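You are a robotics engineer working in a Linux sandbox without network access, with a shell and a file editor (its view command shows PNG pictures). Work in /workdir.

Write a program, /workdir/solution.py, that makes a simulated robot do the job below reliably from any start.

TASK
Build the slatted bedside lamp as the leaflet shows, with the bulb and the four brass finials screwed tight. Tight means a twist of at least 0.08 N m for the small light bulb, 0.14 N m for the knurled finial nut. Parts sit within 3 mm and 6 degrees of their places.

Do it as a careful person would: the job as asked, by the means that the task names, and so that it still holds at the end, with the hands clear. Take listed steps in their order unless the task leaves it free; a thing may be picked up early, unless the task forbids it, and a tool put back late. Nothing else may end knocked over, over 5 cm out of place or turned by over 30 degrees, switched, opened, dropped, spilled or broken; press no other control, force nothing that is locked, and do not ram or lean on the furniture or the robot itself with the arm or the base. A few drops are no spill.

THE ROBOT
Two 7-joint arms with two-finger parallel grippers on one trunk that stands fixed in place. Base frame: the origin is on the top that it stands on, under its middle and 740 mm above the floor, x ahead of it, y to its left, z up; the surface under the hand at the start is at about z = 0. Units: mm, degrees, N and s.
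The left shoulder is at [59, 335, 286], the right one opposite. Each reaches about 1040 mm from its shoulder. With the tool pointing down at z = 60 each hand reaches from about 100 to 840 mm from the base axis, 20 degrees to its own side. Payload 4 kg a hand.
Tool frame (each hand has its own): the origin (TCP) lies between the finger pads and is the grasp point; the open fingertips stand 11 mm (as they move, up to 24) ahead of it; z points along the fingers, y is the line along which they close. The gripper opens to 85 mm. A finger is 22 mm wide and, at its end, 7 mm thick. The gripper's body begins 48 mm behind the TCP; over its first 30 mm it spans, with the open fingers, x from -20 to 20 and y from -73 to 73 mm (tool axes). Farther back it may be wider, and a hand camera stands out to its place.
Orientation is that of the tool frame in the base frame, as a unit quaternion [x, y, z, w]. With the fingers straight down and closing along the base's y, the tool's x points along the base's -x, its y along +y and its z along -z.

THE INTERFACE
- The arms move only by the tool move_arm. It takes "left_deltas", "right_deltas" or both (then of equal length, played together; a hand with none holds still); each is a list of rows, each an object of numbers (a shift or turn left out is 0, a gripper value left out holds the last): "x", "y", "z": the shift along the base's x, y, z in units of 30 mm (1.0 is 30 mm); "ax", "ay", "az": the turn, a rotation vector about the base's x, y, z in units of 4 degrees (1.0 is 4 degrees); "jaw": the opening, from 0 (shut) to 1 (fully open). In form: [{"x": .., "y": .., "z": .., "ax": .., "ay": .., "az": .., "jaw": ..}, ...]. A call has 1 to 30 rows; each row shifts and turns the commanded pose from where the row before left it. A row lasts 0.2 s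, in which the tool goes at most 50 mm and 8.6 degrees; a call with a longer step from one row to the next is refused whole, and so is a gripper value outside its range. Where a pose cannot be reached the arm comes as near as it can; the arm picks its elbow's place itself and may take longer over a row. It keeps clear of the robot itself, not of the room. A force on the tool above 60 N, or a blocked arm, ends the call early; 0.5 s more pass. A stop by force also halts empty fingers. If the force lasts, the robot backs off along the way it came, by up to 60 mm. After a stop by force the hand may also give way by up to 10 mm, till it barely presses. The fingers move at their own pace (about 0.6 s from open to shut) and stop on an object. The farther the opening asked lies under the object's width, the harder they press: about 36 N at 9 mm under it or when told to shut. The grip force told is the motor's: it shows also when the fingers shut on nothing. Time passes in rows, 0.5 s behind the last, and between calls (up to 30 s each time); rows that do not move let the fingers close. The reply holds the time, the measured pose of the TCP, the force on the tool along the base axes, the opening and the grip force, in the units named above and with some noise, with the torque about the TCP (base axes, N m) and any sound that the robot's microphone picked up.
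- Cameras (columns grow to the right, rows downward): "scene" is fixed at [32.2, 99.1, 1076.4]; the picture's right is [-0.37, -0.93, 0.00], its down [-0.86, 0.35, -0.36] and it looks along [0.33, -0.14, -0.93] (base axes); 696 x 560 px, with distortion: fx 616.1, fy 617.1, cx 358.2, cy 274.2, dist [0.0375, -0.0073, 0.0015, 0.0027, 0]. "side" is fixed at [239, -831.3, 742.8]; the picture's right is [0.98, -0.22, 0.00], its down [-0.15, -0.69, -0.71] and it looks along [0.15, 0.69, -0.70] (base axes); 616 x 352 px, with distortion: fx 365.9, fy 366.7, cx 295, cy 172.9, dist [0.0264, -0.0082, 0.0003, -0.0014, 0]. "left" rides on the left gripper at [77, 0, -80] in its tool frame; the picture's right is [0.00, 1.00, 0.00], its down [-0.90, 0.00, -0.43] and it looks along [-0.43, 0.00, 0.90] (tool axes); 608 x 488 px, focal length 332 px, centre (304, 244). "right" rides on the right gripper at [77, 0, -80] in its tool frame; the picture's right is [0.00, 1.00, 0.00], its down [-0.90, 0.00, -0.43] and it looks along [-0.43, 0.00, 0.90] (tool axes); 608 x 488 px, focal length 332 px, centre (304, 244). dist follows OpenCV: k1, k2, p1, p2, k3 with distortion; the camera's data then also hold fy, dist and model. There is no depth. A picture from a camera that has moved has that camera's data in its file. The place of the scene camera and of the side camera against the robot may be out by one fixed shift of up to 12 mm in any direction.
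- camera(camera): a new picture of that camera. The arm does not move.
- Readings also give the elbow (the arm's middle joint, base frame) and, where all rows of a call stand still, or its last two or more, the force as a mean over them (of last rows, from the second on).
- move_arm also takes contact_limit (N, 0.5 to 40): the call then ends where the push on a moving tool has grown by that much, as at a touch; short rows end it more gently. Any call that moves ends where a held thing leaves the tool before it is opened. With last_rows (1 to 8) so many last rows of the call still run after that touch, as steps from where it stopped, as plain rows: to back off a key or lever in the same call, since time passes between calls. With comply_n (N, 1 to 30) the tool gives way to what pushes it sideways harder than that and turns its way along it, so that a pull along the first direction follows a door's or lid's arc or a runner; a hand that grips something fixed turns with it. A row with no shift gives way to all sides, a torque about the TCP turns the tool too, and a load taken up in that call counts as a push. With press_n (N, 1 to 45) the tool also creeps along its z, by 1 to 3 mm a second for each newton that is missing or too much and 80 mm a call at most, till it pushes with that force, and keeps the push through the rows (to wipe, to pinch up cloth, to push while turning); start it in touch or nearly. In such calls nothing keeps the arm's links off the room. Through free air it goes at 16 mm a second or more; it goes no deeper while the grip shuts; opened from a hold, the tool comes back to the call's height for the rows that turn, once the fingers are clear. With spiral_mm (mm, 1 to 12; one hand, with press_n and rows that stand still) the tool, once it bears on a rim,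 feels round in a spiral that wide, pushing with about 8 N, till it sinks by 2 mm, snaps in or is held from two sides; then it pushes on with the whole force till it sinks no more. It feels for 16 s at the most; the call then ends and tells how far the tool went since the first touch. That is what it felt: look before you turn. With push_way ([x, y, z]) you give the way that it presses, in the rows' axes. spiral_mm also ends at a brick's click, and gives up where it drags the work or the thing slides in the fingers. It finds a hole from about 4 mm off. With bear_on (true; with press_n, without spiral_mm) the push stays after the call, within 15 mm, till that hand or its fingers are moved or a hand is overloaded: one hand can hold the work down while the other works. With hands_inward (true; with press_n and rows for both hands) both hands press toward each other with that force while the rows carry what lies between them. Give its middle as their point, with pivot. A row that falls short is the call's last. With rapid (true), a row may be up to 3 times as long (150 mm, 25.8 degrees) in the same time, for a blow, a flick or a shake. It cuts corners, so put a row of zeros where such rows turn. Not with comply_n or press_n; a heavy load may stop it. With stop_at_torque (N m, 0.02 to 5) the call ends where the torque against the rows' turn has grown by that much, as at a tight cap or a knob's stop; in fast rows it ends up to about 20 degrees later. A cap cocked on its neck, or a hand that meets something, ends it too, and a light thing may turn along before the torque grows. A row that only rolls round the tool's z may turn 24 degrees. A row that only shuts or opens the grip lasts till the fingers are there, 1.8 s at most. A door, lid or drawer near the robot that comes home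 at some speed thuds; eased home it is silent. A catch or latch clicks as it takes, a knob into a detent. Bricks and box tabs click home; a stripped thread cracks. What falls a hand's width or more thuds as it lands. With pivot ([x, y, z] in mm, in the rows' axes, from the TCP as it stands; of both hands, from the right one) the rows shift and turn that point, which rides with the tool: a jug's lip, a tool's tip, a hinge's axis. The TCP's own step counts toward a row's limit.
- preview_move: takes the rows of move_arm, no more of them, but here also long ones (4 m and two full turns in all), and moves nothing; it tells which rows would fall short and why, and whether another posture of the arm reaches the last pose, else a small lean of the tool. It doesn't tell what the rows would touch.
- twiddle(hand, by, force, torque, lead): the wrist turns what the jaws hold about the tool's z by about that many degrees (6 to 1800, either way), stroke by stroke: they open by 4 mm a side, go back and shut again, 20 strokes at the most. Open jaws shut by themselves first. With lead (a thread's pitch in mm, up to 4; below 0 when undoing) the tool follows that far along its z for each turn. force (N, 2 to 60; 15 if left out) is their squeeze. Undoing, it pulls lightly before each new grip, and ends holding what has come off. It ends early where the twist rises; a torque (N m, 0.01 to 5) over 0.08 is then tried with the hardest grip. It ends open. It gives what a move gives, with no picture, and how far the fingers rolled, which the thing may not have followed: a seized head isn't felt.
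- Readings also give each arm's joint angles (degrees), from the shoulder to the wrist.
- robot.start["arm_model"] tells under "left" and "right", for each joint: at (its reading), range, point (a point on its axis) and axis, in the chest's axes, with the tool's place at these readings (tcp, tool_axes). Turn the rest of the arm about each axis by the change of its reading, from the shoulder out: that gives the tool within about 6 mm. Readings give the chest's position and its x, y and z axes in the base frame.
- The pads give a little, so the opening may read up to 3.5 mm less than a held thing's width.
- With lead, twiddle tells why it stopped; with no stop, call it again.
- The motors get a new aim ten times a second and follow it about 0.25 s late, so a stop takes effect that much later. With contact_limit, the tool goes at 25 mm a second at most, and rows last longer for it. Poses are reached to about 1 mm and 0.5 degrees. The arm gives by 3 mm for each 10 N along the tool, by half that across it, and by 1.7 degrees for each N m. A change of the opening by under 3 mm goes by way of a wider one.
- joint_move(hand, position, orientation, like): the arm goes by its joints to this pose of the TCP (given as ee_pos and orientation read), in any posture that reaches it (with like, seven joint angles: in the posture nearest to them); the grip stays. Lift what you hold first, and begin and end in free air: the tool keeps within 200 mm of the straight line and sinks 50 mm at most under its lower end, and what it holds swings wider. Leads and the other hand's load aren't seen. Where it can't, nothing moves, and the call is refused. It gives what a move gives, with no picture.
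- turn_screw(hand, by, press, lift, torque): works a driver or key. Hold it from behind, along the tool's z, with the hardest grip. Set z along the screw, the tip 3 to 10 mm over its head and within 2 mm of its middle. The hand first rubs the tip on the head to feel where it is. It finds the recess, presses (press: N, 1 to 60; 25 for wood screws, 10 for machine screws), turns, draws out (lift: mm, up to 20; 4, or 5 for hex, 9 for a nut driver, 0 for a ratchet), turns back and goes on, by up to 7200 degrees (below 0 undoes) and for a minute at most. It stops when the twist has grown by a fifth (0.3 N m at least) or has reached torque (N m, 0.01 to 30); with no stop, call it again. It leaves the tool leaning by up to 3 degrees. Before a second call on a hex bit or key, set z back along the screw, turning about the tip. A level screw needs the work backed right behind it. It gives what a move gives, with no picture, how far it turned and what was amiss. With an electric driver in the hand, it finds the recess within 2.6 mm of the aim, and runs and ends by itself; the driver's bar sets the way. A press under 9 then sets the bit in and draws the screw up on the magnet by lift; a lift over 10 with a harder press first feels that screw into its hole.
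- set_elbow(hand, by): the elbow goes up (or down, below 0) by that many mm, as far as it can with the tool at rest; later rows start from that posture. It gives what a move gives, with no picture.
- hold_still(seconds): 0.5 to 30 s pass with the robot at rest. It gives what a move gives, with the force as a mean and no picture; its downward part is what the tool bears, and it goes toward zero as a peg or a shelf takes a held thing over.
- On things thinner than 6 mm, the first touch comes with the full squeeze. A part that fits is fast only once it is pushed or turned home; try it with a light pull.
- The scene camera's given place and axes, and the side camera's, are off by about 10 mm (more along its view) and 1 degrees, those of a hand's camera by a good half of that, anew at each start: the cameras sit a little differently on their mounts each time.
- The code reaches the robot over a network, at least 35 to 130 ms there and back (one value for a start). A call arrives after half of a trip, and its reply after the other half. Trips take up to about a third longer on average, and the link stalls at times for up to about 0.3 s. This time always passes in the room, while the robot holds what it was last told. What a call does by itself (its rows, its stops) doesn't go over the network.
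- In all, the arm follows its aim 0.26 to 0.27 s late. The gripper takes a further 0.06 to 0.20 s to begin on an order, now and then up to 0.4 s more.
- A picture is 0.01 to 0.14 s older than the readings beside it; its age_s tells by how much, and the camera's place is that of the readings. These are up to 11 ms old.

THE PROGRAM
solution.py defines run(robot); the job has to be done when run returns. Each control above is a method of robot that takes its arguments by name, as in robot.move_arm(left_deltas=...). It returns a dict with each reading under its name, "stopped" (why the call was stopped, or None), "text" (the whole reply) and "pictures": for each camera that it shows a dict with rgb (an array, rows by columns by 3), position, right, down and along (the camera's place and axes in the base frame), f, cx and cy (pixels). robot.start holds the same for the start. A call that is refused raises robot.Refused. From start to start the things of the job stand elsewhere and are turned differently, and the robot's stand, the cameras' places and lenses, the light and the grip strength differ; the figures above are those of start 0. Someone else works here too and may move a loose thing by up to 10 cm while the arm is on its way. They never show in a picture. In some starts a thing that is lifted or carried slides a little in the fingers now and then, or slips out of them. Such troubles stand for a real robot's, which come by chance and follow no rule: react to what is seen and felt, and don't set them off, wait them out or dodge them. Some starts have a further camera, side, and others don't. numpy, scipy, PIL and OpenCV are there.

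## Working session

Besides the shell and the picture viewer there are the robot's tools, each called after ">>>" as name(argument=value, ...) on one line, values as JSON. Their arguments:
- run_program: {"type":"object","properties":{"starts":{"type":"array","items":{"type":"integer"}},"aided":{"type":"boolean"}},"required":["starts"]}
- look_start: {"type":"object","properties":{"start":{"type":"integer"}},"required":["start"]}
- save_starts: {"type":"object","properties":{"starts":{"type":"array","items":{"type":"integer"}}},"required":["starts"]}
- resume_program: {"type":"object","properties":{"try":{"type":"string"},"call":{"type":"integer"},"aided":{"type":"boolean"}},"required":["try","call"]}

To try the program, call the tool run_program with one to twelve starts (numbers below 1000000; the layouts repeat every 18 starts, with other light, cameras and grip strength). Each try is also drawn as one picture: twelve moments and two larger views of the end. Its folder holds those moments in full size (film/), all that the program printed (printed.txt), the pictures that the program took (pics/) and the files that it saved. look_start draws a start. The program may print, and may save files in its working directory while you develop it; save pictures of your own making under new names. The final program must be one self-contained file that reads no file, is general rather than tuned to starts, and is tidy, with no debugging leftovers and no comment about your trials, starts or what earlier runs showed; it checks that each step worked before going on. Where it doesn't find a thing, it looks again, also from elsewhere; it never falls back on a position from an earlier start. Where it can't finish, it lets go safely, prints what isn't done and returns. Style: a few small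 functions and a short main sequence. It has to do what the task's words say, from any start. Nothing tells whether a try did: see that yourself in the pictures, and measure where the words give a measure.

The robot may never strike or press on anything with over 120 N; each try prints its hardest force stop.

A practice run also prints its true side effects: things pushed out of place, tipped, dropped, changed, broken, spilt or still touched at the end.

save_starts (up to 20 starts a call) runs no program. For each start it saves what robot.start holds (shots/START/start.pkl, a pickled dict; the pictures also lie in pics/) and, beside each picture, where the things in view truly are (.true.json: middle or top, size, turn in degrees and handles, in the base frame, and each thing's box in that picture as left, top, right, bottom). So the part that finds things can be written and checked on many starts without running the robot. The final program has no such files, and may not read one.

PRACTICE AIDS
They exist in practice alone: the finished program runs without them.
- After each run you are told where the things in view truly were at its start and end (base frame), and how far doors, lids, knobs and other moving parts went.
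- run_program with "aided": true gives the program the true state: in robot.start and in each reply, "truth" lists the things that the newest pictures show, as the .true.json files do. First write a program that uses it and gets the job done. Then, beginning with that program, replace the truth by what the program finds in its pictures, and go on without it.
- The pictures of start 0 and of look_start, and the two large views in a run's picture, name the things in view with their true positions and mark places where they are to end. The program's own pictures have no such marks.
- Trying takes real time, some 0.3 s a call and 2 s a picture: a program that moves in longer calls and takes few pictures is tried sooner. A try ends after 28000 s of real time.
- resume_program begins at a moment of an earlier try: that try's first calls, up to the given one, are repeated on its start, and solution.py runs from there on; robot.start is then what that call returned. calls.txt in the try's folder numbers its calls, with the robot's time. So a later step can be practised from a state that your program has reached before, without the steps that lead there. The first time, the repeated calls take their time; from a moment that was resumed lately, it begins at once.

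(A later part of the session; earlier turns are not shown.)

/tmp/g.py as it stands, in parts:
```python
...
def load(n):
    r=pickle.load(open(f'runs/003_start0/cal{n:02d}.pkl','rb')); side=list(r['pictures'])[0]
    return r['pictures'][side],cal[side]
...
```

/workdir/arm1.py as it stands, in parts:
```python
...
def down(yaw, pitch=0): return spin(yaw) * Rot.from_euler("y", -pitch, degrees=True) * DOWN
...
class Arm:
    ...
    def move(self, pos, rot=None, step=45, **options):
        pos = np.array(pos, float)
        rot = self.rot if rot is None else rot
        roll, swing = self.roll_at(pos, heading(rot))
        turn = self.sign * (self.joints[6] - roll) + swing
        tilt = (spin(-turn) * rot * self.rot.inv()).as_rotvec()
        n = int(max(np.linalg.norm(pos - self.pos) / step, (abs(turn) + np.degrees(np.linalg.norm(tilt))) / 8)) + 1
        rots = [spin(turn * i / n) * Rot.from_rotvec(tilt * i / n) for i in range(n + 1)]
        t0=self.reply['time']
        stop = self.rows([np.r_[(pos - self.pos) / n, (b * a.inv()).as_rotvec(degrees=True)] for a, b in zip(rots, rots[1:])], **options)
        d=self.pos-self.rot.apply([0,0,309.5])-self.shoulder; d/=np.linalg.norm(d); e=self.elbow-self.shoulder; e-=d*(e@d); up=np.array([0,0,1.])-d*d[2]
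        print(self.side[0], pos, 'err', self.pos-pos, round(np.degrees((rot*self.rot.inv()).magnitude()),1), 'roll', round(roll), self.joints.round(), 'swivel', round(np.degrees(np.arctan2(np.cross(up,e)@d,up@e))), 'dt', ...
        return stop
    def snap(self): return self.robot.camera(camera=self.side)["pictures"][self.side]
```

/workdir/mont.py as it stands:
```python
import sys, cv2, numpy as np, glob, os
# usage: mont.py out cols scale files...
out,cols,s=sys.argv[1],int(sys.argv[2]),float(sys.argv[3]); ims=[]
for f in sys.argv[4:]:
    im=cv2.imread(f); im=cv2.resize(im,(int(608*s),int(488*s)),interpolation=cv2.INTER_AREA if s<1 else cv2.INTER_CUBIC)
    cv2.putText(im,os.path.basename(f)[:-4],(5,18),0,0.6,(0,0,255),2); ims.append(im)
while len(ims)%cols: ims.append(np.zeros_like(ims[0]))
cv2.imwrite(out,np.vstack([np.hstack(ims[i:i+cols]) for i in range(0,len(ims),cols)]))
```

View /workdir/v/a.png

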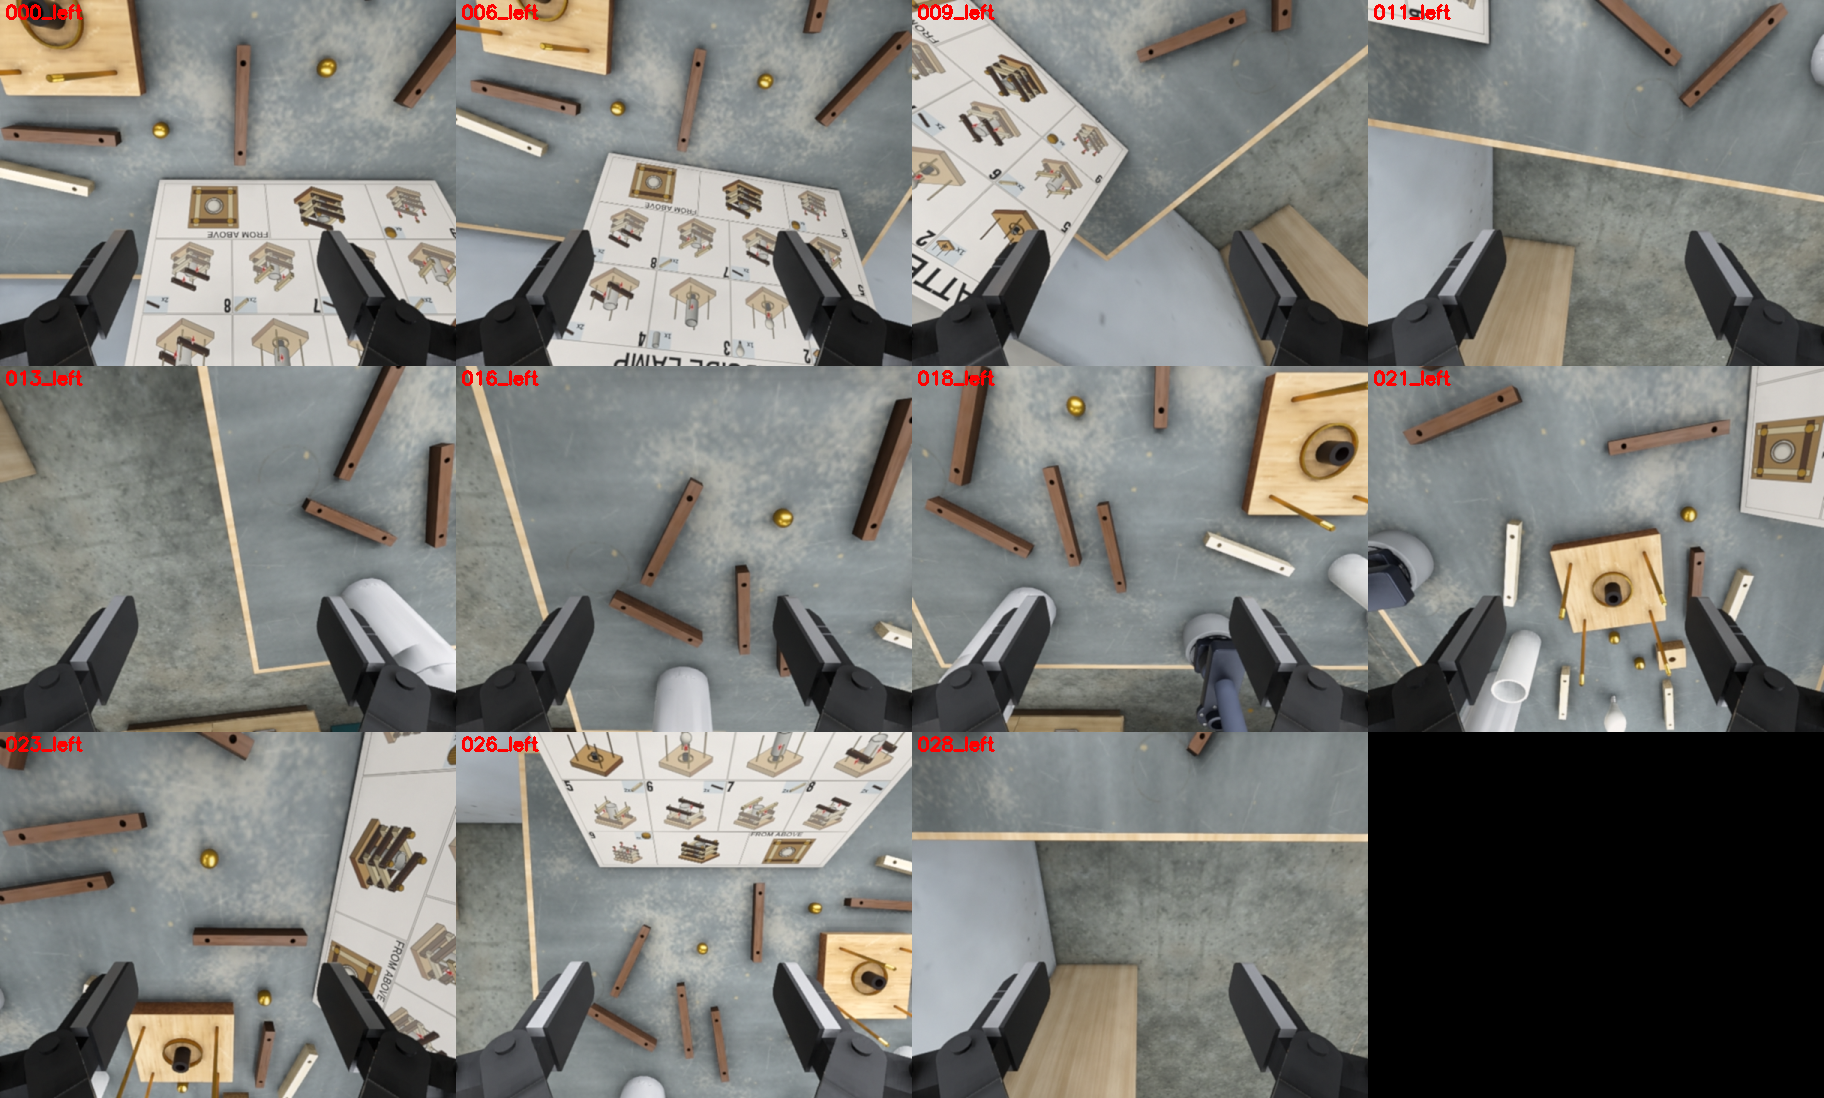

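View /workdir/v/b.png

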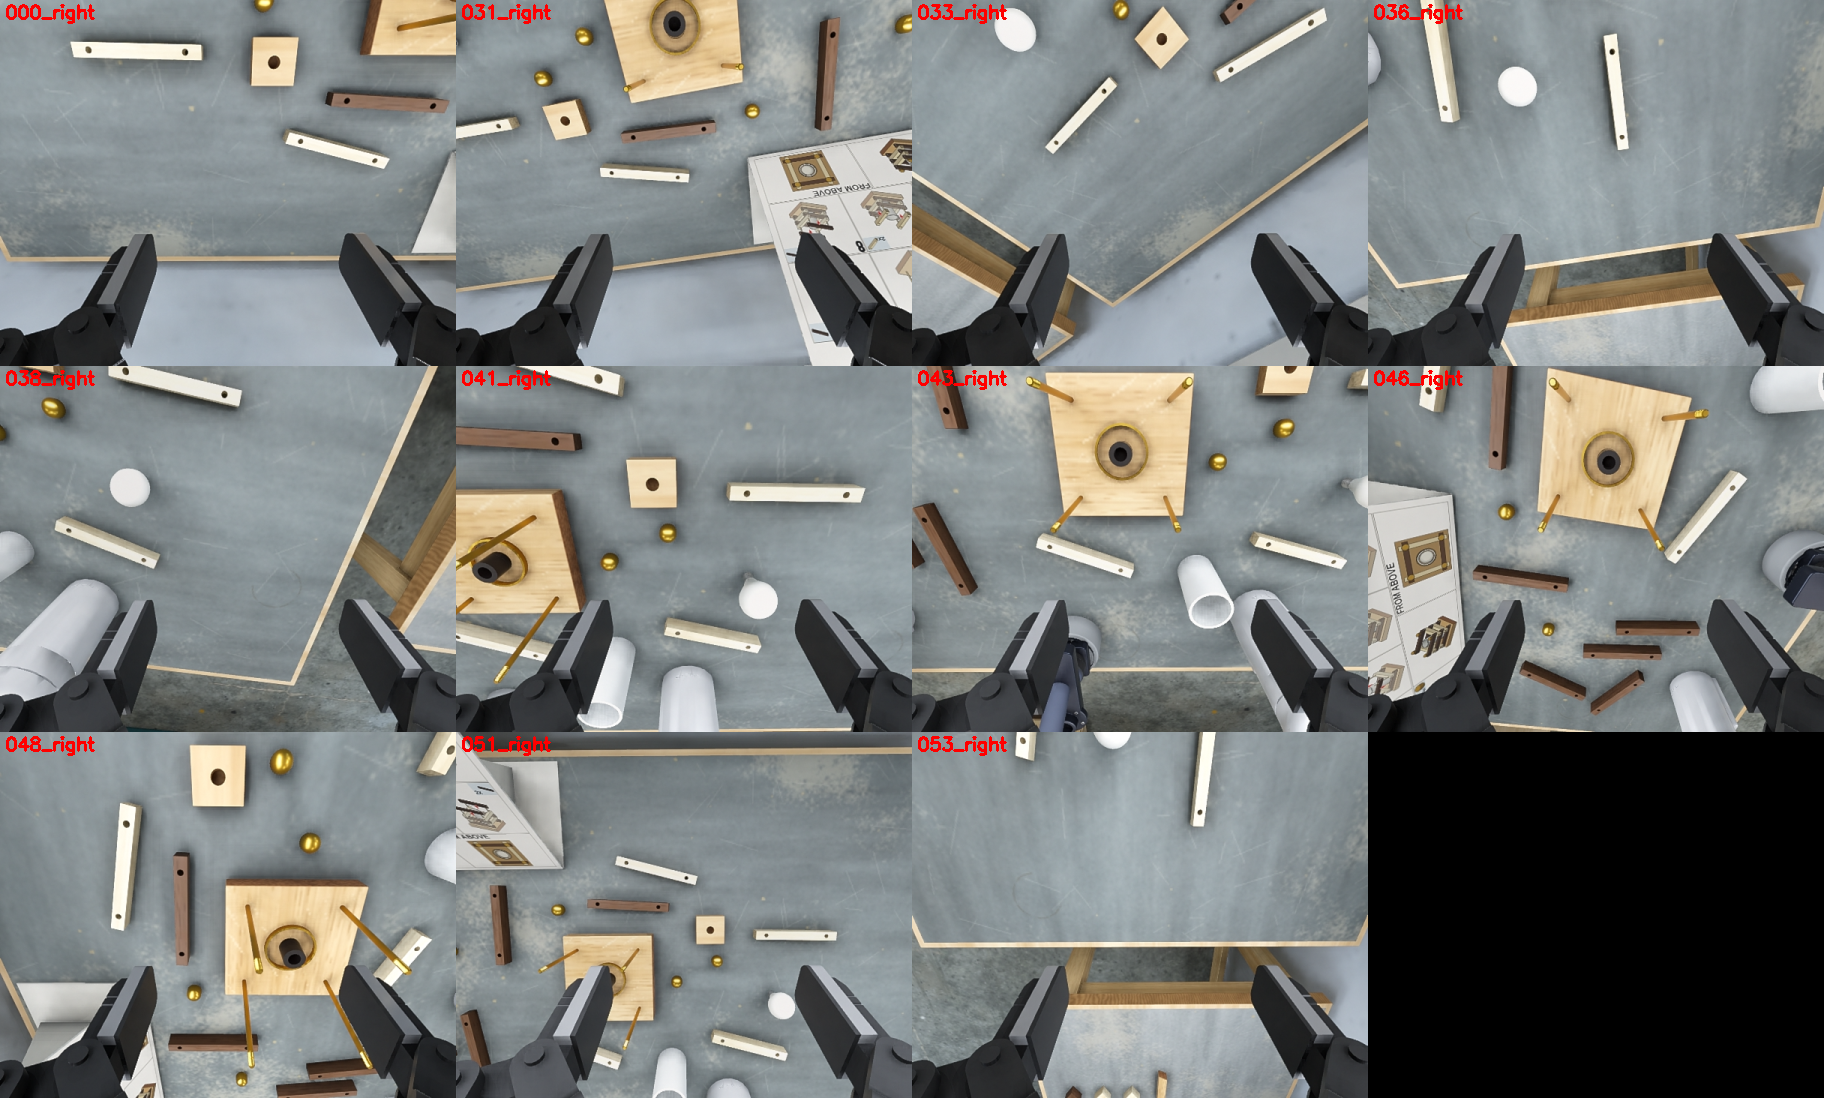

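```bash
cd /workdir && cat > truth.py <<'EOF'
import json,glob,numpy as np
def truth(s):
    out=[]
    for f in glob.glob(f'shots/{s%18}/pics/*.true.json'):
        for t in json.load(open(f))['things']:
            if not any(t['name']==o['name'] and np.allclose(t['centre'],o['centre'],atol=2) for o in out): out.append(t)
    return out
if __name__=='__main__':
    S=np.array([[59,335],[59,-335]])
    for s in range(18):
        T=truth(s); b=[t for t in T if t['name']=='lamp base'][0]; c=np.array(b['centre'][:2]); a=np.radians(b['yaw']+45+90*np.arange(4))
        rods=c+79.2*np.c_[np.cos(a),np.sin(a)]
        D=np.linalg.norm(rods[:,None]-S,axis=2)
        bad=[]
        for t in T:
            d=np.linalg.norm(np.array(t['centre'][:2])-S,axis=1)
            if not ((d>250)&(d<715)).any(): bad.append((t['name'][:6],t['centre'][:2],d.round().tolist()))
        print(s,c,len(T),'L',D[:,0].min().round(),D[:,0].max().round(),'R',D[:,1].min().round(),D[:,1].max().round(),bad)
EOF
python truth.py; python - <<'EOF'
import pickle
s=pickle.load(open('/workdir/shots/0/start.pkl','rb'))
print([k for k in s]); print(s['arm_model']['left'])
EOF
```

```text
0 [ 299. -106.] 16 L 426.0 579.0 R 253.0 411.0 [('walnut', [252.0, 372.0], [197.0, 733.0])]
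1 [350.  71.] 16 L 318.0 469.0 R 428.0 573.0 [('walnut', [204.0, 384.0], [153.0, 733.0])]
2 [ 330. -100.] 16 L 436.0 590.0 R 280.0 438.0 [('walnut', [220.0, 368.0], [164.0, 721.0]), ('small ', [289.0, -413.0], [783.0, 243.0])]
3 [ 280. -148.] 16 L 465.0 601.0 R 214.0 367.0 [('maple ', [188.0, -463.0], [808.0, 182.0])]
4 [351. -92.] 16 L 438.0 596.0 R 301.0 459.0 [('maple ', [261.0, -367.0], [730.0, 205.0])]
5 [366. -18.] 16 L 391.0 546.0 R 363.0 520.0 []
6 [ 368. -228.] 16 L 567.0 718.0 R 259.0 399.0 []
7 [339. -97.] 16 L 437.0 593.0 R 288.0 447.0 [('maple ', [276.0, -403.0], [769.0, 227.0]), ('knurle', [289.0, 369.0], [232.0, 741.0])]
8 [380. -50.] 16 L 422.0 580.0 R 350.0 508.0 []
9 [ 295. -103.] 16 L 440.0 561.0 R 260.0 405.0 [('walnut', [215.0, 429.0], [182.0, 780.0]), ('maple ', [273.0, -353.0], [721.0, 215.0])]
10 [ 394. -101.] 16 L 471.0 629.0 R 331.0 487.0 []
11 [380. -50.] 16 L 422.0 580.0 R 350.0 508.0 [('maple ', [283.0, -417.0], [785.0, 239.0])]
12 [ 268. -140.] 16 L 446.0 593.0 R 207.0 365.0 [('maple ', [203.0, -400.0], [749.0, 158.0])]
13 [359. -43.] 16 L 413.0 555.0 R 345.0 494.0 [('maple ', [236.0, -424.0], [779.0, 198.0])]
14 [382.  40.] 16 L 360.0 515.0 R 418.0 573.0 [('knurle', [195.0, 460.0], [185.0, 807.0])]
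15 [352. -87.] 16 L 437.0 591.0 R 306.0 462.0 [('maple ', [193.0, -411.0], [758.0, 154.0])]
16 [ 379. -194.] 16 L 554.0 686.0 R 280.0 422.0 []
17 [ 358. -283.] 16 L 612.0 762.0 R 242.0 372.0 [('maple ', [145.0, -508.0], [847.0, 193.0]), ('maple ', [257.0, -410.0], [771.0, 212.0])]
['stopped', 'text', 'time', 'left_ee_pos', 'left_orientation', 'left_ft_force', 'left_wrist_torque', 'left_grip_width', 'left_finger_force', 'left_joint angles', 'left_elbow', 'right_ee_pos', 'right_orientation', 'right_ft_force', 'right_wrist_torque', 'right_grip_width', 'right_finger_force', 'right_joint angles', 'right_elbow', 'chest position', 'chest axes', 'pictures', 'arm_model']
{'at': [-11.34, 28.84, -44.77, 81.19, 20.3, 78.15, 145.98], 'range': [[-175.0, 175.0], [-126.0, 126.0], [-175.0, 175.0], [2.0, 145.0], [-175.0, 175.0], [-117.0, 117.0], [-175.0, 175.0]], 'point': [[60.0, 330.0, -128.3], [58.9, 335.3, 0.0], [157.2, 361.5, 184.3], [253.7, 376.2, 370.8], [420.0, 257.0, 330.4], [505.9, 198.9, 308.8], [505.9, 198.6, 141.3]], 'axis': [[0.0, 0.0, -1.0], [-0.1967, 0.9805, 0.0], [0.4729, 0.0949, 0.876], [0.4653, 0.8174, -0.3397], [0.8119, -0.547, -0.2042], [0.5587, 0.8294, -0.0001], [0.001, -0.0008, -1.0]], 'slides': [False, False, False, False, False, False, False], 'tcp': [506.1, 198.5, -0.7], 'tool_axes': [[-1.0, -0.0009, -0.001], [-0.0009, 1.0, -0.0008], [0.001, -0.0008, -1.0]]}
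```

```bash
cd /workdir && ls runs/008_start0/pics | grep png | tr '\n' ' '; ls runs/009_start0/pics | grep png | tr '\n' ' '
```

```text
189_left.png 190_left.png 194_right.png 196_right.png 199_right.png 202_right.png 204_right.png 206_right.png 216_right.png 219_right.png 
```

```bash
cd /workdir && sed -i 's/^        print(self.side\[0\], pos/        if np.linalg.norm(self.pos-pos)>6: print(self.side[0], pos/' arm1.py && cat > solution.py <<'EOF'
import sys; sys.path.insert(0,'/workdir')
from arm1 import *
VIEWS=[(400,90,310,40,-5),(350,280,300,80,0),(270,110,330,130,-15),(460,200,380,170,-20),(320,300,290,190,-5),(370,250,300,280,-10),(330,480,360,210,-20)]
def run(robot):
    arms=[Arm(robot,s) for s in('left','right')]
    for a in arms:
        for x,y,z,yaw,p in VIEWS:
            a.move([x,y*a.sign,z],down(yaw*a.sign,p)); a.snap()
EOF
```

```text
(no output)
```

>>> run_program(starts=[6,7,10,12,14,17,21,27])

```text
start 6: the program ran to its end; ended at 41 s after 29 calls; force stops 0; side effects: none; picture: runs/011_start6/film.png
truly, at the start (base frame, mm): lamp base middle [368.0, -228.0, 75.0], turned -179.0 degrees; frosted sleeve middle [375.0, -637.0, 52.0], turned -154.0 degrees; walnut slat middle [214.0, 218.0, 11.0], turned -142.0 degrees; walnut slat middle [428.0, 155.0, 11.0], turned -137.0 degrees; maple slat middle [519.0, -592.0, 11.0], turned -75.0 degrees; maple slat middle [556.0, -355.0, 11.0], turned -157.0 degrees; walnut slat middle [399.0, 44.0, 11.0], turned 178.0 degrees; walnut slat middle [269.0, -14.0, 11.0], turned 2.0 degrees; maple slat middle [294.0, -470.0, 11.0], turned -172.0 degrees; maple slat middle [168.0, -601.0, 11.0], turned -155.0 degrees; walnut slat middle [229.0, -67.0, 11.0], turned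 8.0 degrees; walnut slat middle [187.0, -250.0, 11.0], turned 46.0 degrees; small light bulb middle [548.0, -452.0, 39.0], turned -47.0 degrees; knurled finial nut middle [494.0, -114.0, 11.0], turned -10.0 degrees; knurled finial nut middle [540.0, -258.0, 11.0], turned -161.0 degrees; knurled finial nut middle [531.0, 99.0, 11.0], turned -46.0 degrees
truly, at the end (base frame, mm): lamp base middle [368.0, -228.0, 75.0], turned -179.0 degrees; frosted sleeve middle [375.0, -637.0, 52.0], turned -154.0 degrees; walnut slat middle [214.0, 218.0, 11.0], turned -142.0 degrees; walnut slat middle [428.0, 155.0, 11.0], turned -137.0 degrees; maple slat middle [519.0, -592.0, 11.0], turned -75.0 degrees; maple slat middle [556.0, -355.0, 11.0], turned -157.0 degrees; walnut slat middle [399.0, 44.0, 11.0], turned 178.0 degrees; walnut slat middle [269.0, -14.0, 11.0], turned 2.0 degrees; maple slat middle [294.0, -470.0, 11.0], turned -172.0 degrees; maple slat middle [168.0, -601.0, 11.0], turned -155.0 degrees; walnut slat middle [229.0, -67.0, 11.0], turned 8.0 degrees; walnut slat middle [187.0, -250.0, 11.0], turned 46.0 degrees; small light bulb middle [548.0, -452.0, 39.0], turned -47.0 degrees; knurled finial nut middle [494.0, -114.0, 11.0], turned -10.0 degrees; knurled finial nut middle [540.0, -258.0, 11.0], turned -161.0 degrees; knurled finial nut middle [531.0, 99.0, 11.0], turned -46.0 degrees

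start 7: the program ran to its end; ended at 33 s after 28 calls; force stops 0; side effects: none; picture: runs/011_start7/film.png
truly, at the start (base frame, mm): lamp base middle [339.0, -97.0, 75.0], turned -94.0 degrees; frosted sleeve middle [509.0, -364.0, 52.0], turned 41.0 degrees; walnut slat middle [443.0, 290.0, 11.0], turned 139.0 degrees; walnut slat middle [205.0, 258.0, 11.0], turned -5.0 degrees; maple slat middle [276.0, -403.0, 11.0], turned 0.0 degrees; maple slat middle [282.0, -303.0, 11.0], turned -28.0 degrees; walnut slat middle [473.0, -23.0, 11.0], turned -75.0 degrees; walnut slat middle [350.0, 174.0, 11.0], turned -9.0 degrees; maple slat middle [291.0, -483.0, 11.0], turned 3.0 degrees; maple slat middle [178.0, -119.0, 11.0], turned -53.0 degrees; walnut slat middle [53.0, 86.0, 11.0], turned 2.0 degrees; walnut slat middle [194.0, 41.0, 11.0], turned -7.0 degrees; small light bulb middle [149.0, -269.0, 39.0], turned -33.0 degrees; knurled finial nut middle [289.0, 369.0, 11.0], turned -19.0 degrees; knurled finial nut middle [396.0, 66.0, 11.0], turned 100.0 degrees; knurled finial nut middle [290.0, 320.0, 11.0], turned 105.0 degrees
truly, at the end (base frame, mm): lamp base middle [339.0, -97.0, 75.0], turned -94.0 degrees; frosted sleeve middle [509.0, -364.0, 52.0], turned 41.0 degrees; walnut slat middle [443.0, 290.0, 11.0], turned 139.0 degrees; walnut slat middle [205.0, 258.0, 11.0], turned -5.0 degrees; maple slat middle [276.0, -403.0, 11.0], turned 0.0 degrees; maple slat middle [282.0, -303.0, 11.0], turned -28.0 degrees; walnut slat middle [473.0, -23.0, 11.0], turned -75.0 degrees; walnut slat middle [350.0, 174.0, 11.0], turned -9.0 degrees; maple slat middle [291.0, -483.0, 11.0], turned 3.0 degrees; maple slat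 middle [178.0, -119.0, 11.0], turned -53.0 degrees; walnut slat middle [53.0, 86.0, 11.0], turned 2.0 degrees; walnut slat middle [194.0, 41.0, 11.0], turned -7.0 degrees; small light bulb middle [149.0, -269.0, 39.0], turned -33.0 degrees; knurled finial nut middle [289.0, 369.0, 11.0], turned -19.0 degrees; knurled finial nut middle [396.0, 66.0, 11.0], turned 100.0 degrees; knurled finial nut middle [290.0, 320.0, 11.0], turned 105.0 degrees

start 10: the program ran to its end; ended at 33 s after 28 calls; force stops 0; side effects: none; picture: runs/011_start10/film.png
truly, at the start (base frame, mm): lamp base middle [394.0, -101.0, 75.0], turned 179.0 degrees; frosted sleeve middle [364.0, -259.0, 52.0], turned 177.0 degrees; walnut slat middle [219.0, 275.0, 11.0], turned 45.0 degrees; walnut slat middle [369.0, 260.0, 11.0], turned 89.0 degrees; maple slat middle [272.0, -549.0, 11.0], turned 116.0 degrees; maple slat middle [252.0, -351.0, 11.0], turned -159.0 degrees; walnut slat middle [225.0, 84.0, 11.0], turned 2.0 degrees; walnut slat middle [452.0, 163.0, 11.0], turned -60.0 degrees; maple slat middle [602.0, -207.0, 11.0], turned 171.0 degrees; maple slat middle [559.0, -352.0, 11.0], turned 48.0 degrees; walnut slat middle [329.0, 34.0, 11.0], turned -4.0 degrees; walnut slat middle [205.0, -138.0, 11.0], turned 60.0 degrees; small light bulb middle [526.0, -37.0, 39.0], turned -160.0 degrees; knurled finial nut middle [423.0, 274.0, 11.0], turned 67.0 degrees; knurled finial nut middle [436.0, 56.0, 11.0], turned 132.0 degrees; knurled finial nut middle [516.0, -103.0, 11.0], turned 118.0 degrees
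truly, at the end (base frame, mm): lamp base middle [394.0, -101.0, 75.0], turned 179.0 degrees; frosted sleeve middle [364.0, -259.0, 52.0], turned 177.0 degrees; walnut slat middle [219.0, 275.0, 11.0], turned 45.0 degrees; walnut slat middle [369.0, 260.0, 11.0], turned 89.0 degrees; maple slat middle [272.0, -549.0, 11.0], turned 116.0 degrees; maple slat middle [252.0, -351.0, 11.0], turned -159.0 degrees; walnut slat middle [225.0, 84.0, 11.0], turned 2.0 degrees; walnut slat middle [452.0, 163.0, 11.0], turned -60.0 degrees; maple slat middle [602.0, -207.0, 11.0], turned 171.0 degrees; maple slat middle [559.0, -352.0, 11.0], turned 48.0 degrees; walnut slat middle [329.0, 34.0, 11.0], turned -4.0 degrees; walnut slat middle [205.0, -138.0, 11.0], turned 60.0 degrees; small light bulb middle [526.0, -37.0, 39.0], turned -160.0 degrees; knurled finial nut middle [423.0, 274.0, 11.0], turned 67.0 degrees; knurled finial nut middle [436.0, 56.0, 11.0], turned 132.0 degrees; knurled finial nut middle [516.0, -103.0, 11.0], turned 118.0 degrees

start 12: the program ran to its end; ended at 35 s after 28 calls; force stops 0; side effects: none; picture: runs/011_start12/film.png
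truly, at the start (base frame, mm): lamp base middle [268.0, -140.0, 75.0], turned 90.0 degrees; frosted sleeve middle [571.0, -388.0, 52.0], turned -134.0 degrees; walnut slat middle [398.0, 316.0, 11.0], turned 39.0 degrees; walnut slat middle [216.0, 141.0, 11.0], turned 2.0 degrees; maple slat middle [408.0, -580.0, 11.0], turned 180.0 degrees; maple slat middle [203.0, -400.0, 11.0], turned 169.0 degrees; walnut slat middle [257.0, 210.0, 11.0], turned -13.0 degrees; walnut slat middle [299.0, 98.0, 11.0], turned -5.0 degrees; maple slat middle [573.0, -288.0, 11.0], turned 179.0 degrees; maple slat middle [375.0, -299.0, 11.0], turned -166.0 degrees; walnut slat middle [287.0, 34.0, 11.0], turned 4.0 degrees; walnut slat middle [328.0, -28.0, 11.0], turned -4.0 degrees; small light bulb middle [513.0, -148.0, 39.0], turned 149.0 degrees; knurled finial nut middle [409.0, -104.0, 11.0], turned 162.0 degrees; knurled finial nut middle [415.0, -153.0, 11.0], turned 160.0 degrees; knurled finial nut middle [423.0, 157.0, 11.0], turned -93.0 degrees
truly, at the end (base frame, mm): lamp base middle [268.0, -140.0, 75.0], turned 90.0 degrees; frosted sleeve middle [571.0, -388.0, 52.0], turned -134.0 degrees; walnut slat middle [398.0, 316.0, 11.0], turned 39.0 degrees; walnut slat middle [216.0, 141.0, 11.0], turned 2.0 degrees; maple slat middle [408.0, -580.0, 11.0], turned 180.0 degrees; maple slat middle [203.0, -400.0, 11.0], turned 169.0 degrees; walnut slat middle [257.0, 210.0, 11.0], turned -13.0 degrees; walnut slat middle [299.0, 98.0, 11.0], turned -5.0 degrees; maple slat middle [573.0, -288.0, 11.0], turned 179.0 degrees; maple slat middle [375.0, -299.0, 11.0], turned -166.0 degrees; walnut slat middle [287.0, 34.0, 11.0], turned 4.0 degrees; walnut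 slat middle [328.0, -28.0, 11.0], turned -4.0 degrees; small light bulb middle [513.0, -148.0, 39.0], turned 149.0 degrees; knurled finial nut middle [409.0, -104.0, 11.0], turned 162.0 degrees; knurled finial nut middle [415.0, -153.0, 11.0], turned 160.0 degrees; knurled finial nut middle [423.0, 157.0, 11.0], turned -93.0 degrees

start 14: the program ran to its end; ended at 34 s after 28 calls; force stops 0; side effects: none; picture: runs/011_start14/film.png
truly, at the start (base frame, mm): lamp base middle [382.0, 40.0, 75.0], turned 172.0 degrees; frosted sleeve middle [147.0, -199.0, 52.0], turned 163.0 degrees; walnut slat middle [356.0, 439.0, 11.0], turned -175.0 degrees; walnut slat middle [402.0, 370.0, 11.0], turned 0.0 degrees; maple slat middle [316.0, -135.0, 11.0], turned -42.0 degrees; maple slat middle [368.0, -343.0, 11.0], turned -62.0 degrees; walnut slat middle [277.0, 275.0, 11.0], turned 1.0 degrees; walnut slat middle [283.0, 202.0, 11.0], turned 19.0 degrees; maple slat middle [196.0, 65.0, 11.0], turned 83.0 degrees; maple slat middle [410.0, -162.0, 11.0], turned -83.0 degrees; walnut slat middle [539.0, 321.0, 11.0], turned 82.0 degrees; walnut slat middle [553.0, -2.0, 11.0], turned -63.0 degrees; small light bulb middle [524.0, -262.0, 39.0], turned 58.0 degrees; knurled finial nut middle [195.0, 460.0, 11.0], turned 0.0 degrees; knurled finial nut middle [396.0, 294.0, 11.0], turned 127.0 degrees; knurled finial nut middle [424.0, 180.0, 11.0], turned -167.0 degrees
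truly, at the end (base frame, mm): lamp base middle [382.0, 40.0, 75.0], turned 172.0 degrees; frosted sleeve middle [147.0, -199.0, 52.0], turned 163.0 degrees; walnut slat middle [356.0, 439.0, 11.0], turned -175.0 degrees; walnut slat middle [402.0, 370.0, 11.0], turned 0.0 degrees; maple slat middle [316.0, -135.0, 11.0], turned -42.0 degrees; maple slat middle [368.0, -343.0, 11.0], turned -62.0 degrees; walnut slat middle [277.0, 275.0, 11.0], turned 1.0 degrees; walnut slat middle [283.0, 202.0, 11.0], turned 19.0 degrees; maple slat middle [196.0, 65.0, 11.0], turned 83.0 degrees; maple slat middle [410.0, -162.0, 11.0], turned -83.0 degrees; walnut slat middle [539.0, 321.0, 11.0], turned 82.0 degrees; walnut slat middle [553.0, -2.0, 11.0], turned -63.0 degrees; small light bulb middle [524.0, -262.0, 39.0], turned 58.0 degrees; knurled finial nut middle [195.0, 460.0, 11.0], turned 0.0 degrees; knurled finial nut middle [396.0, 294.0, 11.0], turned 127.0 degrees; knurled finial nut middle [424.0, 180.0, 11.0], turned -167.0 degrees

start 17: the program ran to its end; ended at 40 s after 29 calls; force stops 0; side effects: none; picture: runs/011_start17/film.png
truly, at the start (base frame, mm): lamp base middle [358.0, -283.0, 75.0], turned -1.0 degrees; frosted sleeve middle [554.0, -567.0, 52.0], turned -81.0 degrees; walnut slat middle [445.0, 205.0, 11.0], turned 124.0 degrees; walnut slat middle [243.0, 89.0, 11.0], turned -11.0 degrees; maple slat middle [145.0, -508.0, 11.0], turned -34.0 degrees; maple slat middle [263.0, -656.0, 11.0], turned 52.0 degrees; walnut slat middle [310.0, 226.0, 11.0], turned 96.0 degrees; walnut slat middle [357.0, -13.0, 11.0], turned -2.0 degrees; maple slat middle [257.0, -410.0, 11.0], turned -1.0 degrees;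 maple slat middle [318.0, -489.0, 11.0], turned 23.0 degrees; walnut slat middle [294.0, -147.0, 11.0], turned 12.0 degrees; walnut slat middle [181.0, -67.0, 11.0], turned -11.0 degrees; small light bulb middle [494.0, -367.0, 39.0], turned 16.0 degrees; knurled finial nut middle [487.0, -100.0, 11.0], turned -15.0 degrees; knurled finial nut middle [370.0, 27.0, 11.0], turned 58.0 degrees; knurled finial nut middle [499.0, 8.0, 11.0], turned 12.0 degrees
truly, at the end (base frame, mm): lamp base middle [358.0, -283.0, 75.0], turned -1.0 degrees; frosted sleeve middle [554.0, -567.0, 52.0], turned -81.0 degrees; walnut slat middle [445.0, 205.0, 11.0], turned 124.0 degrees; walnut slat middle [243.0, 89.0, 11.0], turned -11.0 degrees; maple slat middle [145.0, -508.0, 11.0], turned -34.0 degrees; maple slat middle [263.0, -656.0, 11.0], turned 52.0 degrees; walnut slat middle [310.0, 226.0, 11.0], turned 96.0 degrees; walnut slat middle [357.0, -13.0, 11.0], turned -2.0 degrees; maple slat middle [257.0, -410.0, 11.0], turned -1.0 degrees; maple slat middle [318.0, -489.0, 11.0], turned 23.0 degrees; walnut slat middle [294.0, -147.0, 11.0], turned 12.0 degrees; walnut slat middle [181.0, -67.0, 11.0], turned -11.0 degrees; small light bulb middle [494.0, -367.0, 39.0], turned 16.0 degrees; knurled finial nut middle [487.0, -100.0, 11.0], turned -15.0 degrees; knurled finial nut middle [370.0, 27.0, 11.0], turned 58.0 degrees; knurled finial nut middle [499.0, 8.0, 11.0], turned 12.0 degrees

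start 21: the program ran to its end; ended at 34 s after 28 calls; force stops 0; side effects: none; picture: runs/011_start21/film.png
truly, at the start (base frame, mm): lamp base middle [280.0, -148.0, 75.0], turned 10.0 degrees; frosted sleeve middle [398.0, -574.0, 52.0], turned 173.0 degrees; walnut slat middle [538.0, -47.0, 11.0], turned 98.0 degrees; walnut slat middle [231.0, 310.0, 11.0], turned 108.0 degrees; maple slat middle [607.0, -446.0, 11.0], turned 9.0 degrees; maple slat middle [188.0, -463.0, 11.0], turned -8.0 degrees; walnut slat middle [322.0, 249.0, 11.0], turned 110.0 degrees; walnut slat middle [207.0, 109.0, 11.0], turned -165.0 degrees; maple slat middle [292.0, -326.0, 11.0], turned -178.0 degrees; maple slat middle [243.0, -270.0, 11.0], turned 2.0 degrees; walnut slat middle [268.0, 37.0, 11.0], turned 12.0 degrees; walnut slat middle [309.0, -20.0, 11.0], turned 2.0 degrees; small light bulb middle [531.0, -195.0, 39.0], turned -2.0 degrees; knurled finial nut middle [523.0, 260.0, 11.0], turned -102.0 degrees; knurled finial nut middle [443.0, -108.0, 11.0], turned -127.0 degrees; knurled finial nut middle [376.0, 54.0, 11.0], turned -75.0 degrees
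truly, at the end (base frame, mm): lamp base middle [280.0, -148.0, 75.0], turned 10.0 degrees; frosted sleeve middle [398.0, -574.0, 52.0], turned 173.0 degrees; walnut slat middle [538.0, -47.0, 11.0], turned 98.0 degrees; walnut slat middle [231.0, 310.0, 11.0], turned 108.0 degrees; maple slat middle [607.0, -446.0, 11.0], turned 9.0 degrees; maple slat middle [188.0, -463.0, 11.0], turned -8.0 degrees; walnut slat middle [322.0, 249.0, 11.0], turned 110.0 degrees; walnut slat middle [207.0, 109.0, 11.0], turned -165.0 degrees; maple slat middle [292.0, -326.0, 11.0], turned -178.0 degrees; maple slat middle [243.0, -270.0, 11.0], turned 2.0 degrees; walnut slat middle [268.0, 37.0, 11.0], turned 12.0 degrees; walnut slat middle [309.0, -20.0, 11.0], turned 2.0 degrees; small light bulb middle [531.0, -195.0, 39.0], turned -2.0 degrees; knurled finial nut middle [523.0, 260.0, 11.0], turned -102.0 degrees; knurled finial nut middle [443.0, -108.0, 11.0], turned -127.0 degrees; knurled finial nut middle [376.0, 54.0, 11.0], turned -75.0 degrees

start 27: the program ran to its end; ended at 33 s after 28 calls; force stops 0; side effects: none; picture: runs/011_start27/film.png
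truly, at the start (base frame, mm): lamp base middle [295.0, -103.0, 75.0], turned 113.0 degrees; frosted sleeve middle [455.0, -316.0, 52.0], turned 174.0 degrees; walnut slat middle [215.0, 429.0, 11.0], turned 94.0 degrees; walnut slat middle [475.0, 182.0, 11.0], turned 57.0 degrees; maple slat middle [273.0, -353.0, 11.0], turned 5.0 degrees; maple slat middle [304.0, -436.0, 11.0], turned -12.0 degrees; walnut slat middle [188.0, 224.0, 11.0], turned 179.0 degrees; walnut slat middle [246.0, 160.0, 11.0], turned 25.0 degrees; maple slat middle [253.0, -298.0, 11.0], turned 176.0 degrees; maple slat middle [96.0, -127.0, 11.0], turned 151.0 degrees; walnut slat middle [353.0, 306.0, 11.0], turned -89.0 degrees; walnut slat middle [441.0, -23.0, 11.0], turned -86.0 degrees; small light bulb middle [621.0, -246.0, 39.0], turned 21.0 degrees; knurled finial nut middle [518.0, 395.0, 11.0], turned -101.0 degrees; knurled finial nut middle [507.0, -71.0, 11.0], turned -135.0 degrees; knurled finial nut middle [296.0, 78.0, 11.0], turned -84.0 degrees
truly, at the end (base frame, mm): lamp base middle [295.0, -103.0, 75.0], turned 113.0 degrees; frosted sleeve middle [455.0, -316.0, 52.0], turned 174.0 degrees; walnut slat middle [215.0, 429.0, 11.0], turned 94.0 degrees; walnut slat middle [475.0, 182.0, 11.0], turned 57.0 degrees; maple slat middle [273.0, -353.0, 11.0], turned 5.0 degrees; maple slat middle [304.0, -436.0, 11.0], turned -12.0 degrees; walnut slat middle [188.0, 224.0, 11.0], turned 179.0 degrees; walnut slat middle [246.0, 160.0, 11.0], turned 25.0 degrees; maple slat middle [253.0, -298.0, 11.0], turned 176.0 degrees; maple slat middle [96.0, -127.0, 11.0], turned 151.0 degrees; walnut slat middle [353.0, 306.0, 11.0], turned -89.0 degrees; walnut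 slat middle [441.0, -23.0, 11.0], turned -86.0 degrees; small light bulb middle [621.0, -246.0, 39.0], turned 21.0 degrees; knurled finial nut middle [518.0, 395.0, 11.0], turned -101.0 degrees; knurled finial nut middle [507.0, -71.0, 11.0], turned -135.0 degrees; knurled finial nut middle [296.0, 78.0, 11.0], turned -84.0 degrees
```

```bash
cd /workdir; python mont.py v/a.png 4 0.75 $(ls runs/011_start17/pics/*left.png runs/011_start17/pics/*right.png)
```

```text
(no output)
```

View /workdir/v/a.png

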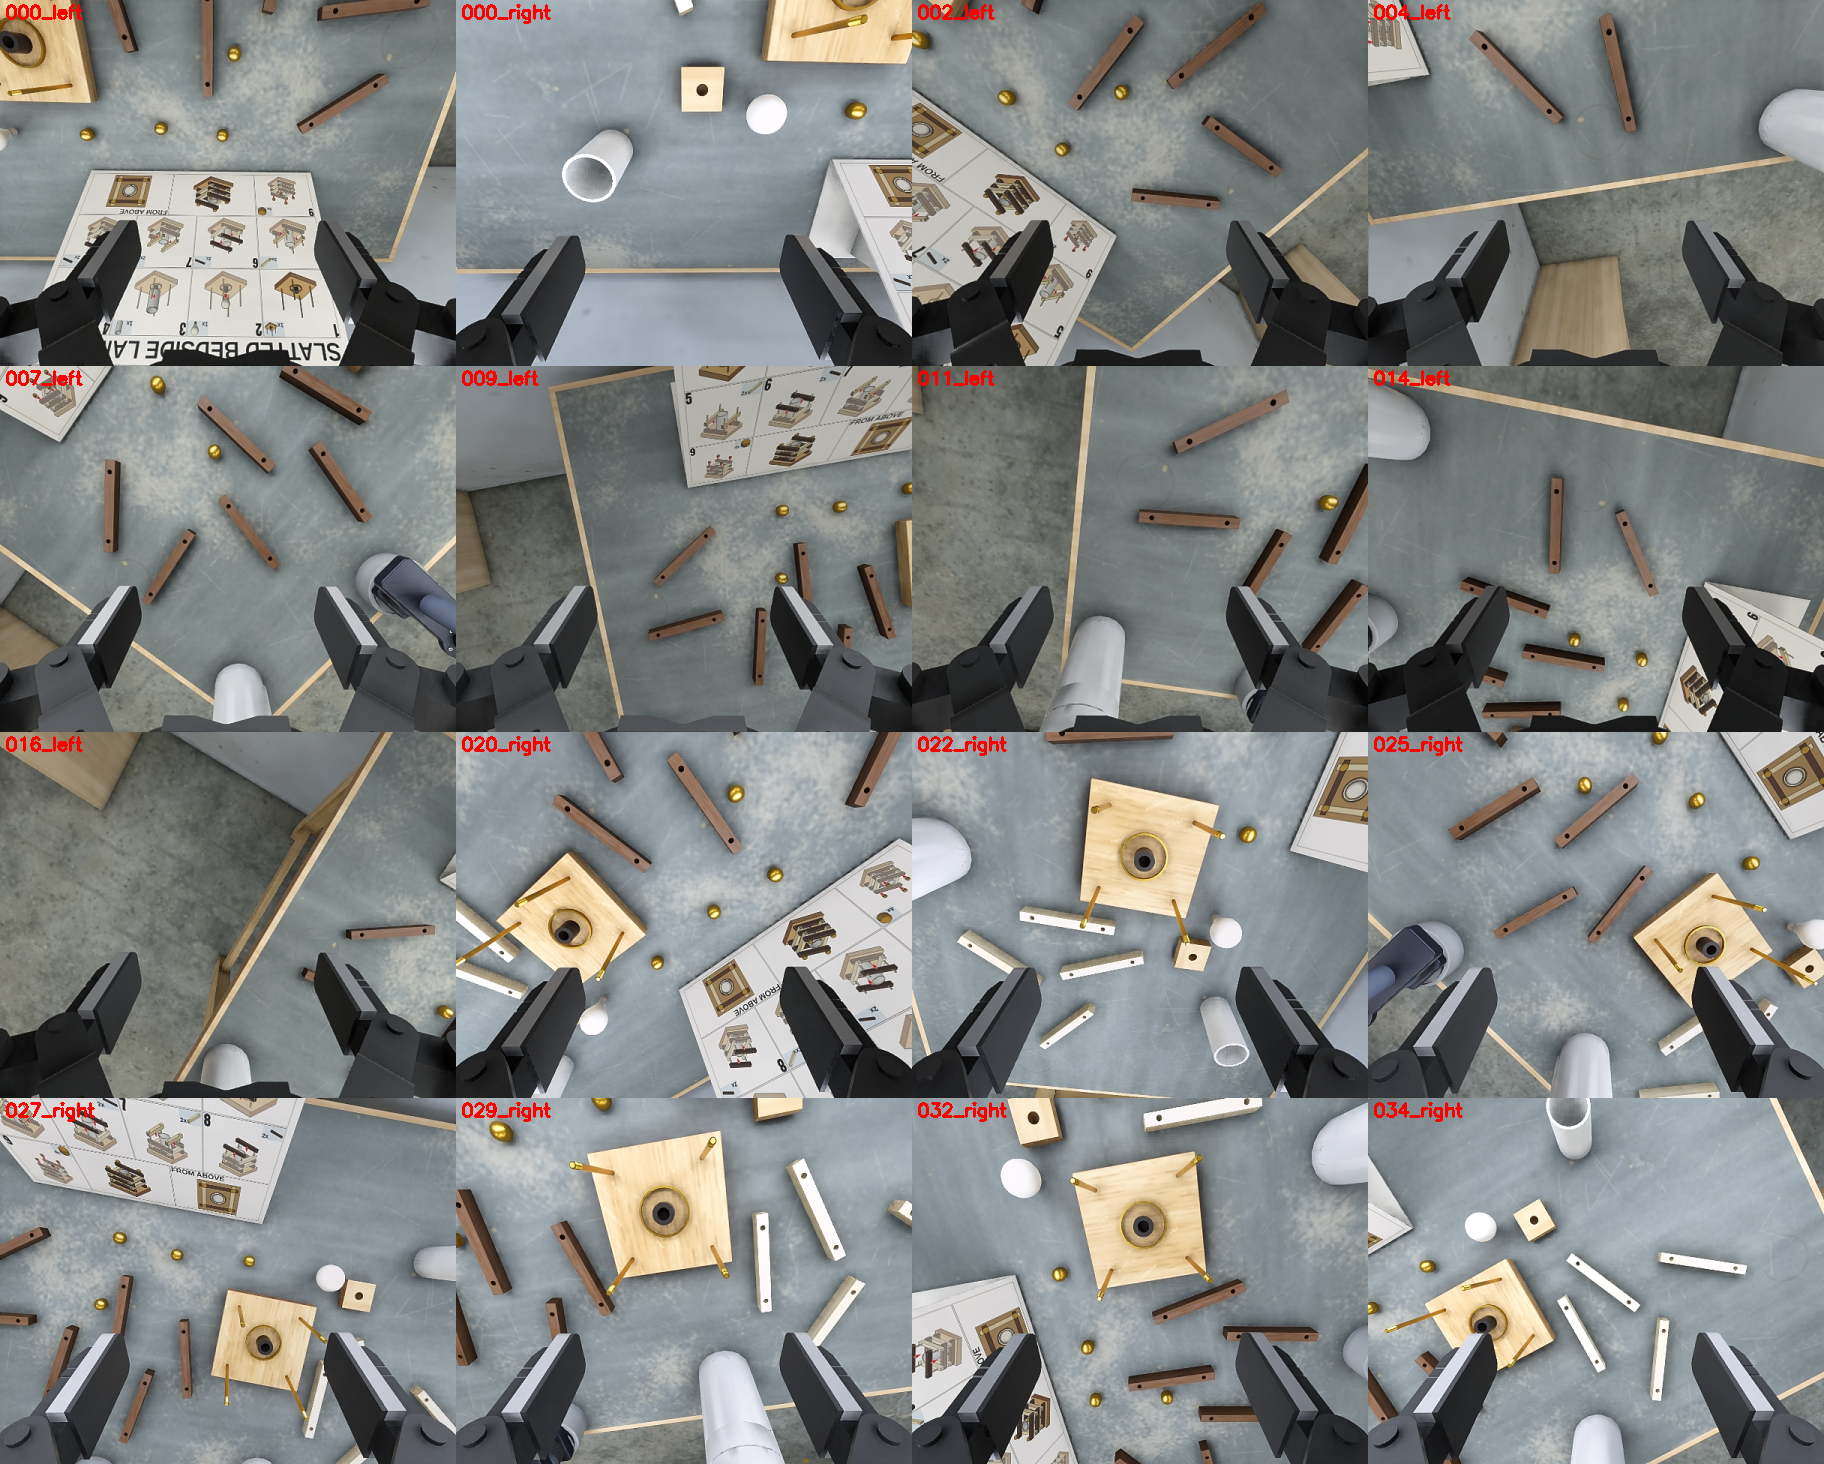

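```bash
cd /workdir && ls runs/004_start0/pics runs/005_start0/pics | grep png | tr '\n' ' '; python mont.py v/a.png 3 1 runs/008_start0/pics/{194,196,199,202,206,219}_right.png runs/004_start0/pics/{014,017,019}_right.png 2>&1 | tail -1;  ls runs/009_start0 runs/009_start0/pics
```

```text
000_left.png 000_right.png 000_scene.png 000_side.png 004_right.png 006_right.png 008_right.png 012_right.png 014_right.png 017_right.png 019_right.png 023_right.png 026_right.png 029_right.png 030_right.png 036_right.png 038_right.png 040_right.png 045_right.png 048_right.png 052_right.png 055_right.png 059_left.png 061_left.png 
runs/009_start0:
calls.txt
film
film.png
pics
printed.txt
solution.py

runs/009_start0/pics:
190_left.json
190_left.png
194_right.json
194_right.png
196_right.json
196_right.png
199_right.json
199_right.png
202_right.json
202_right.png
204_right.json
204_right.png
206_right.json
206_right.png
216_right.json
216_right.png
219_right.json
219_right.png
```

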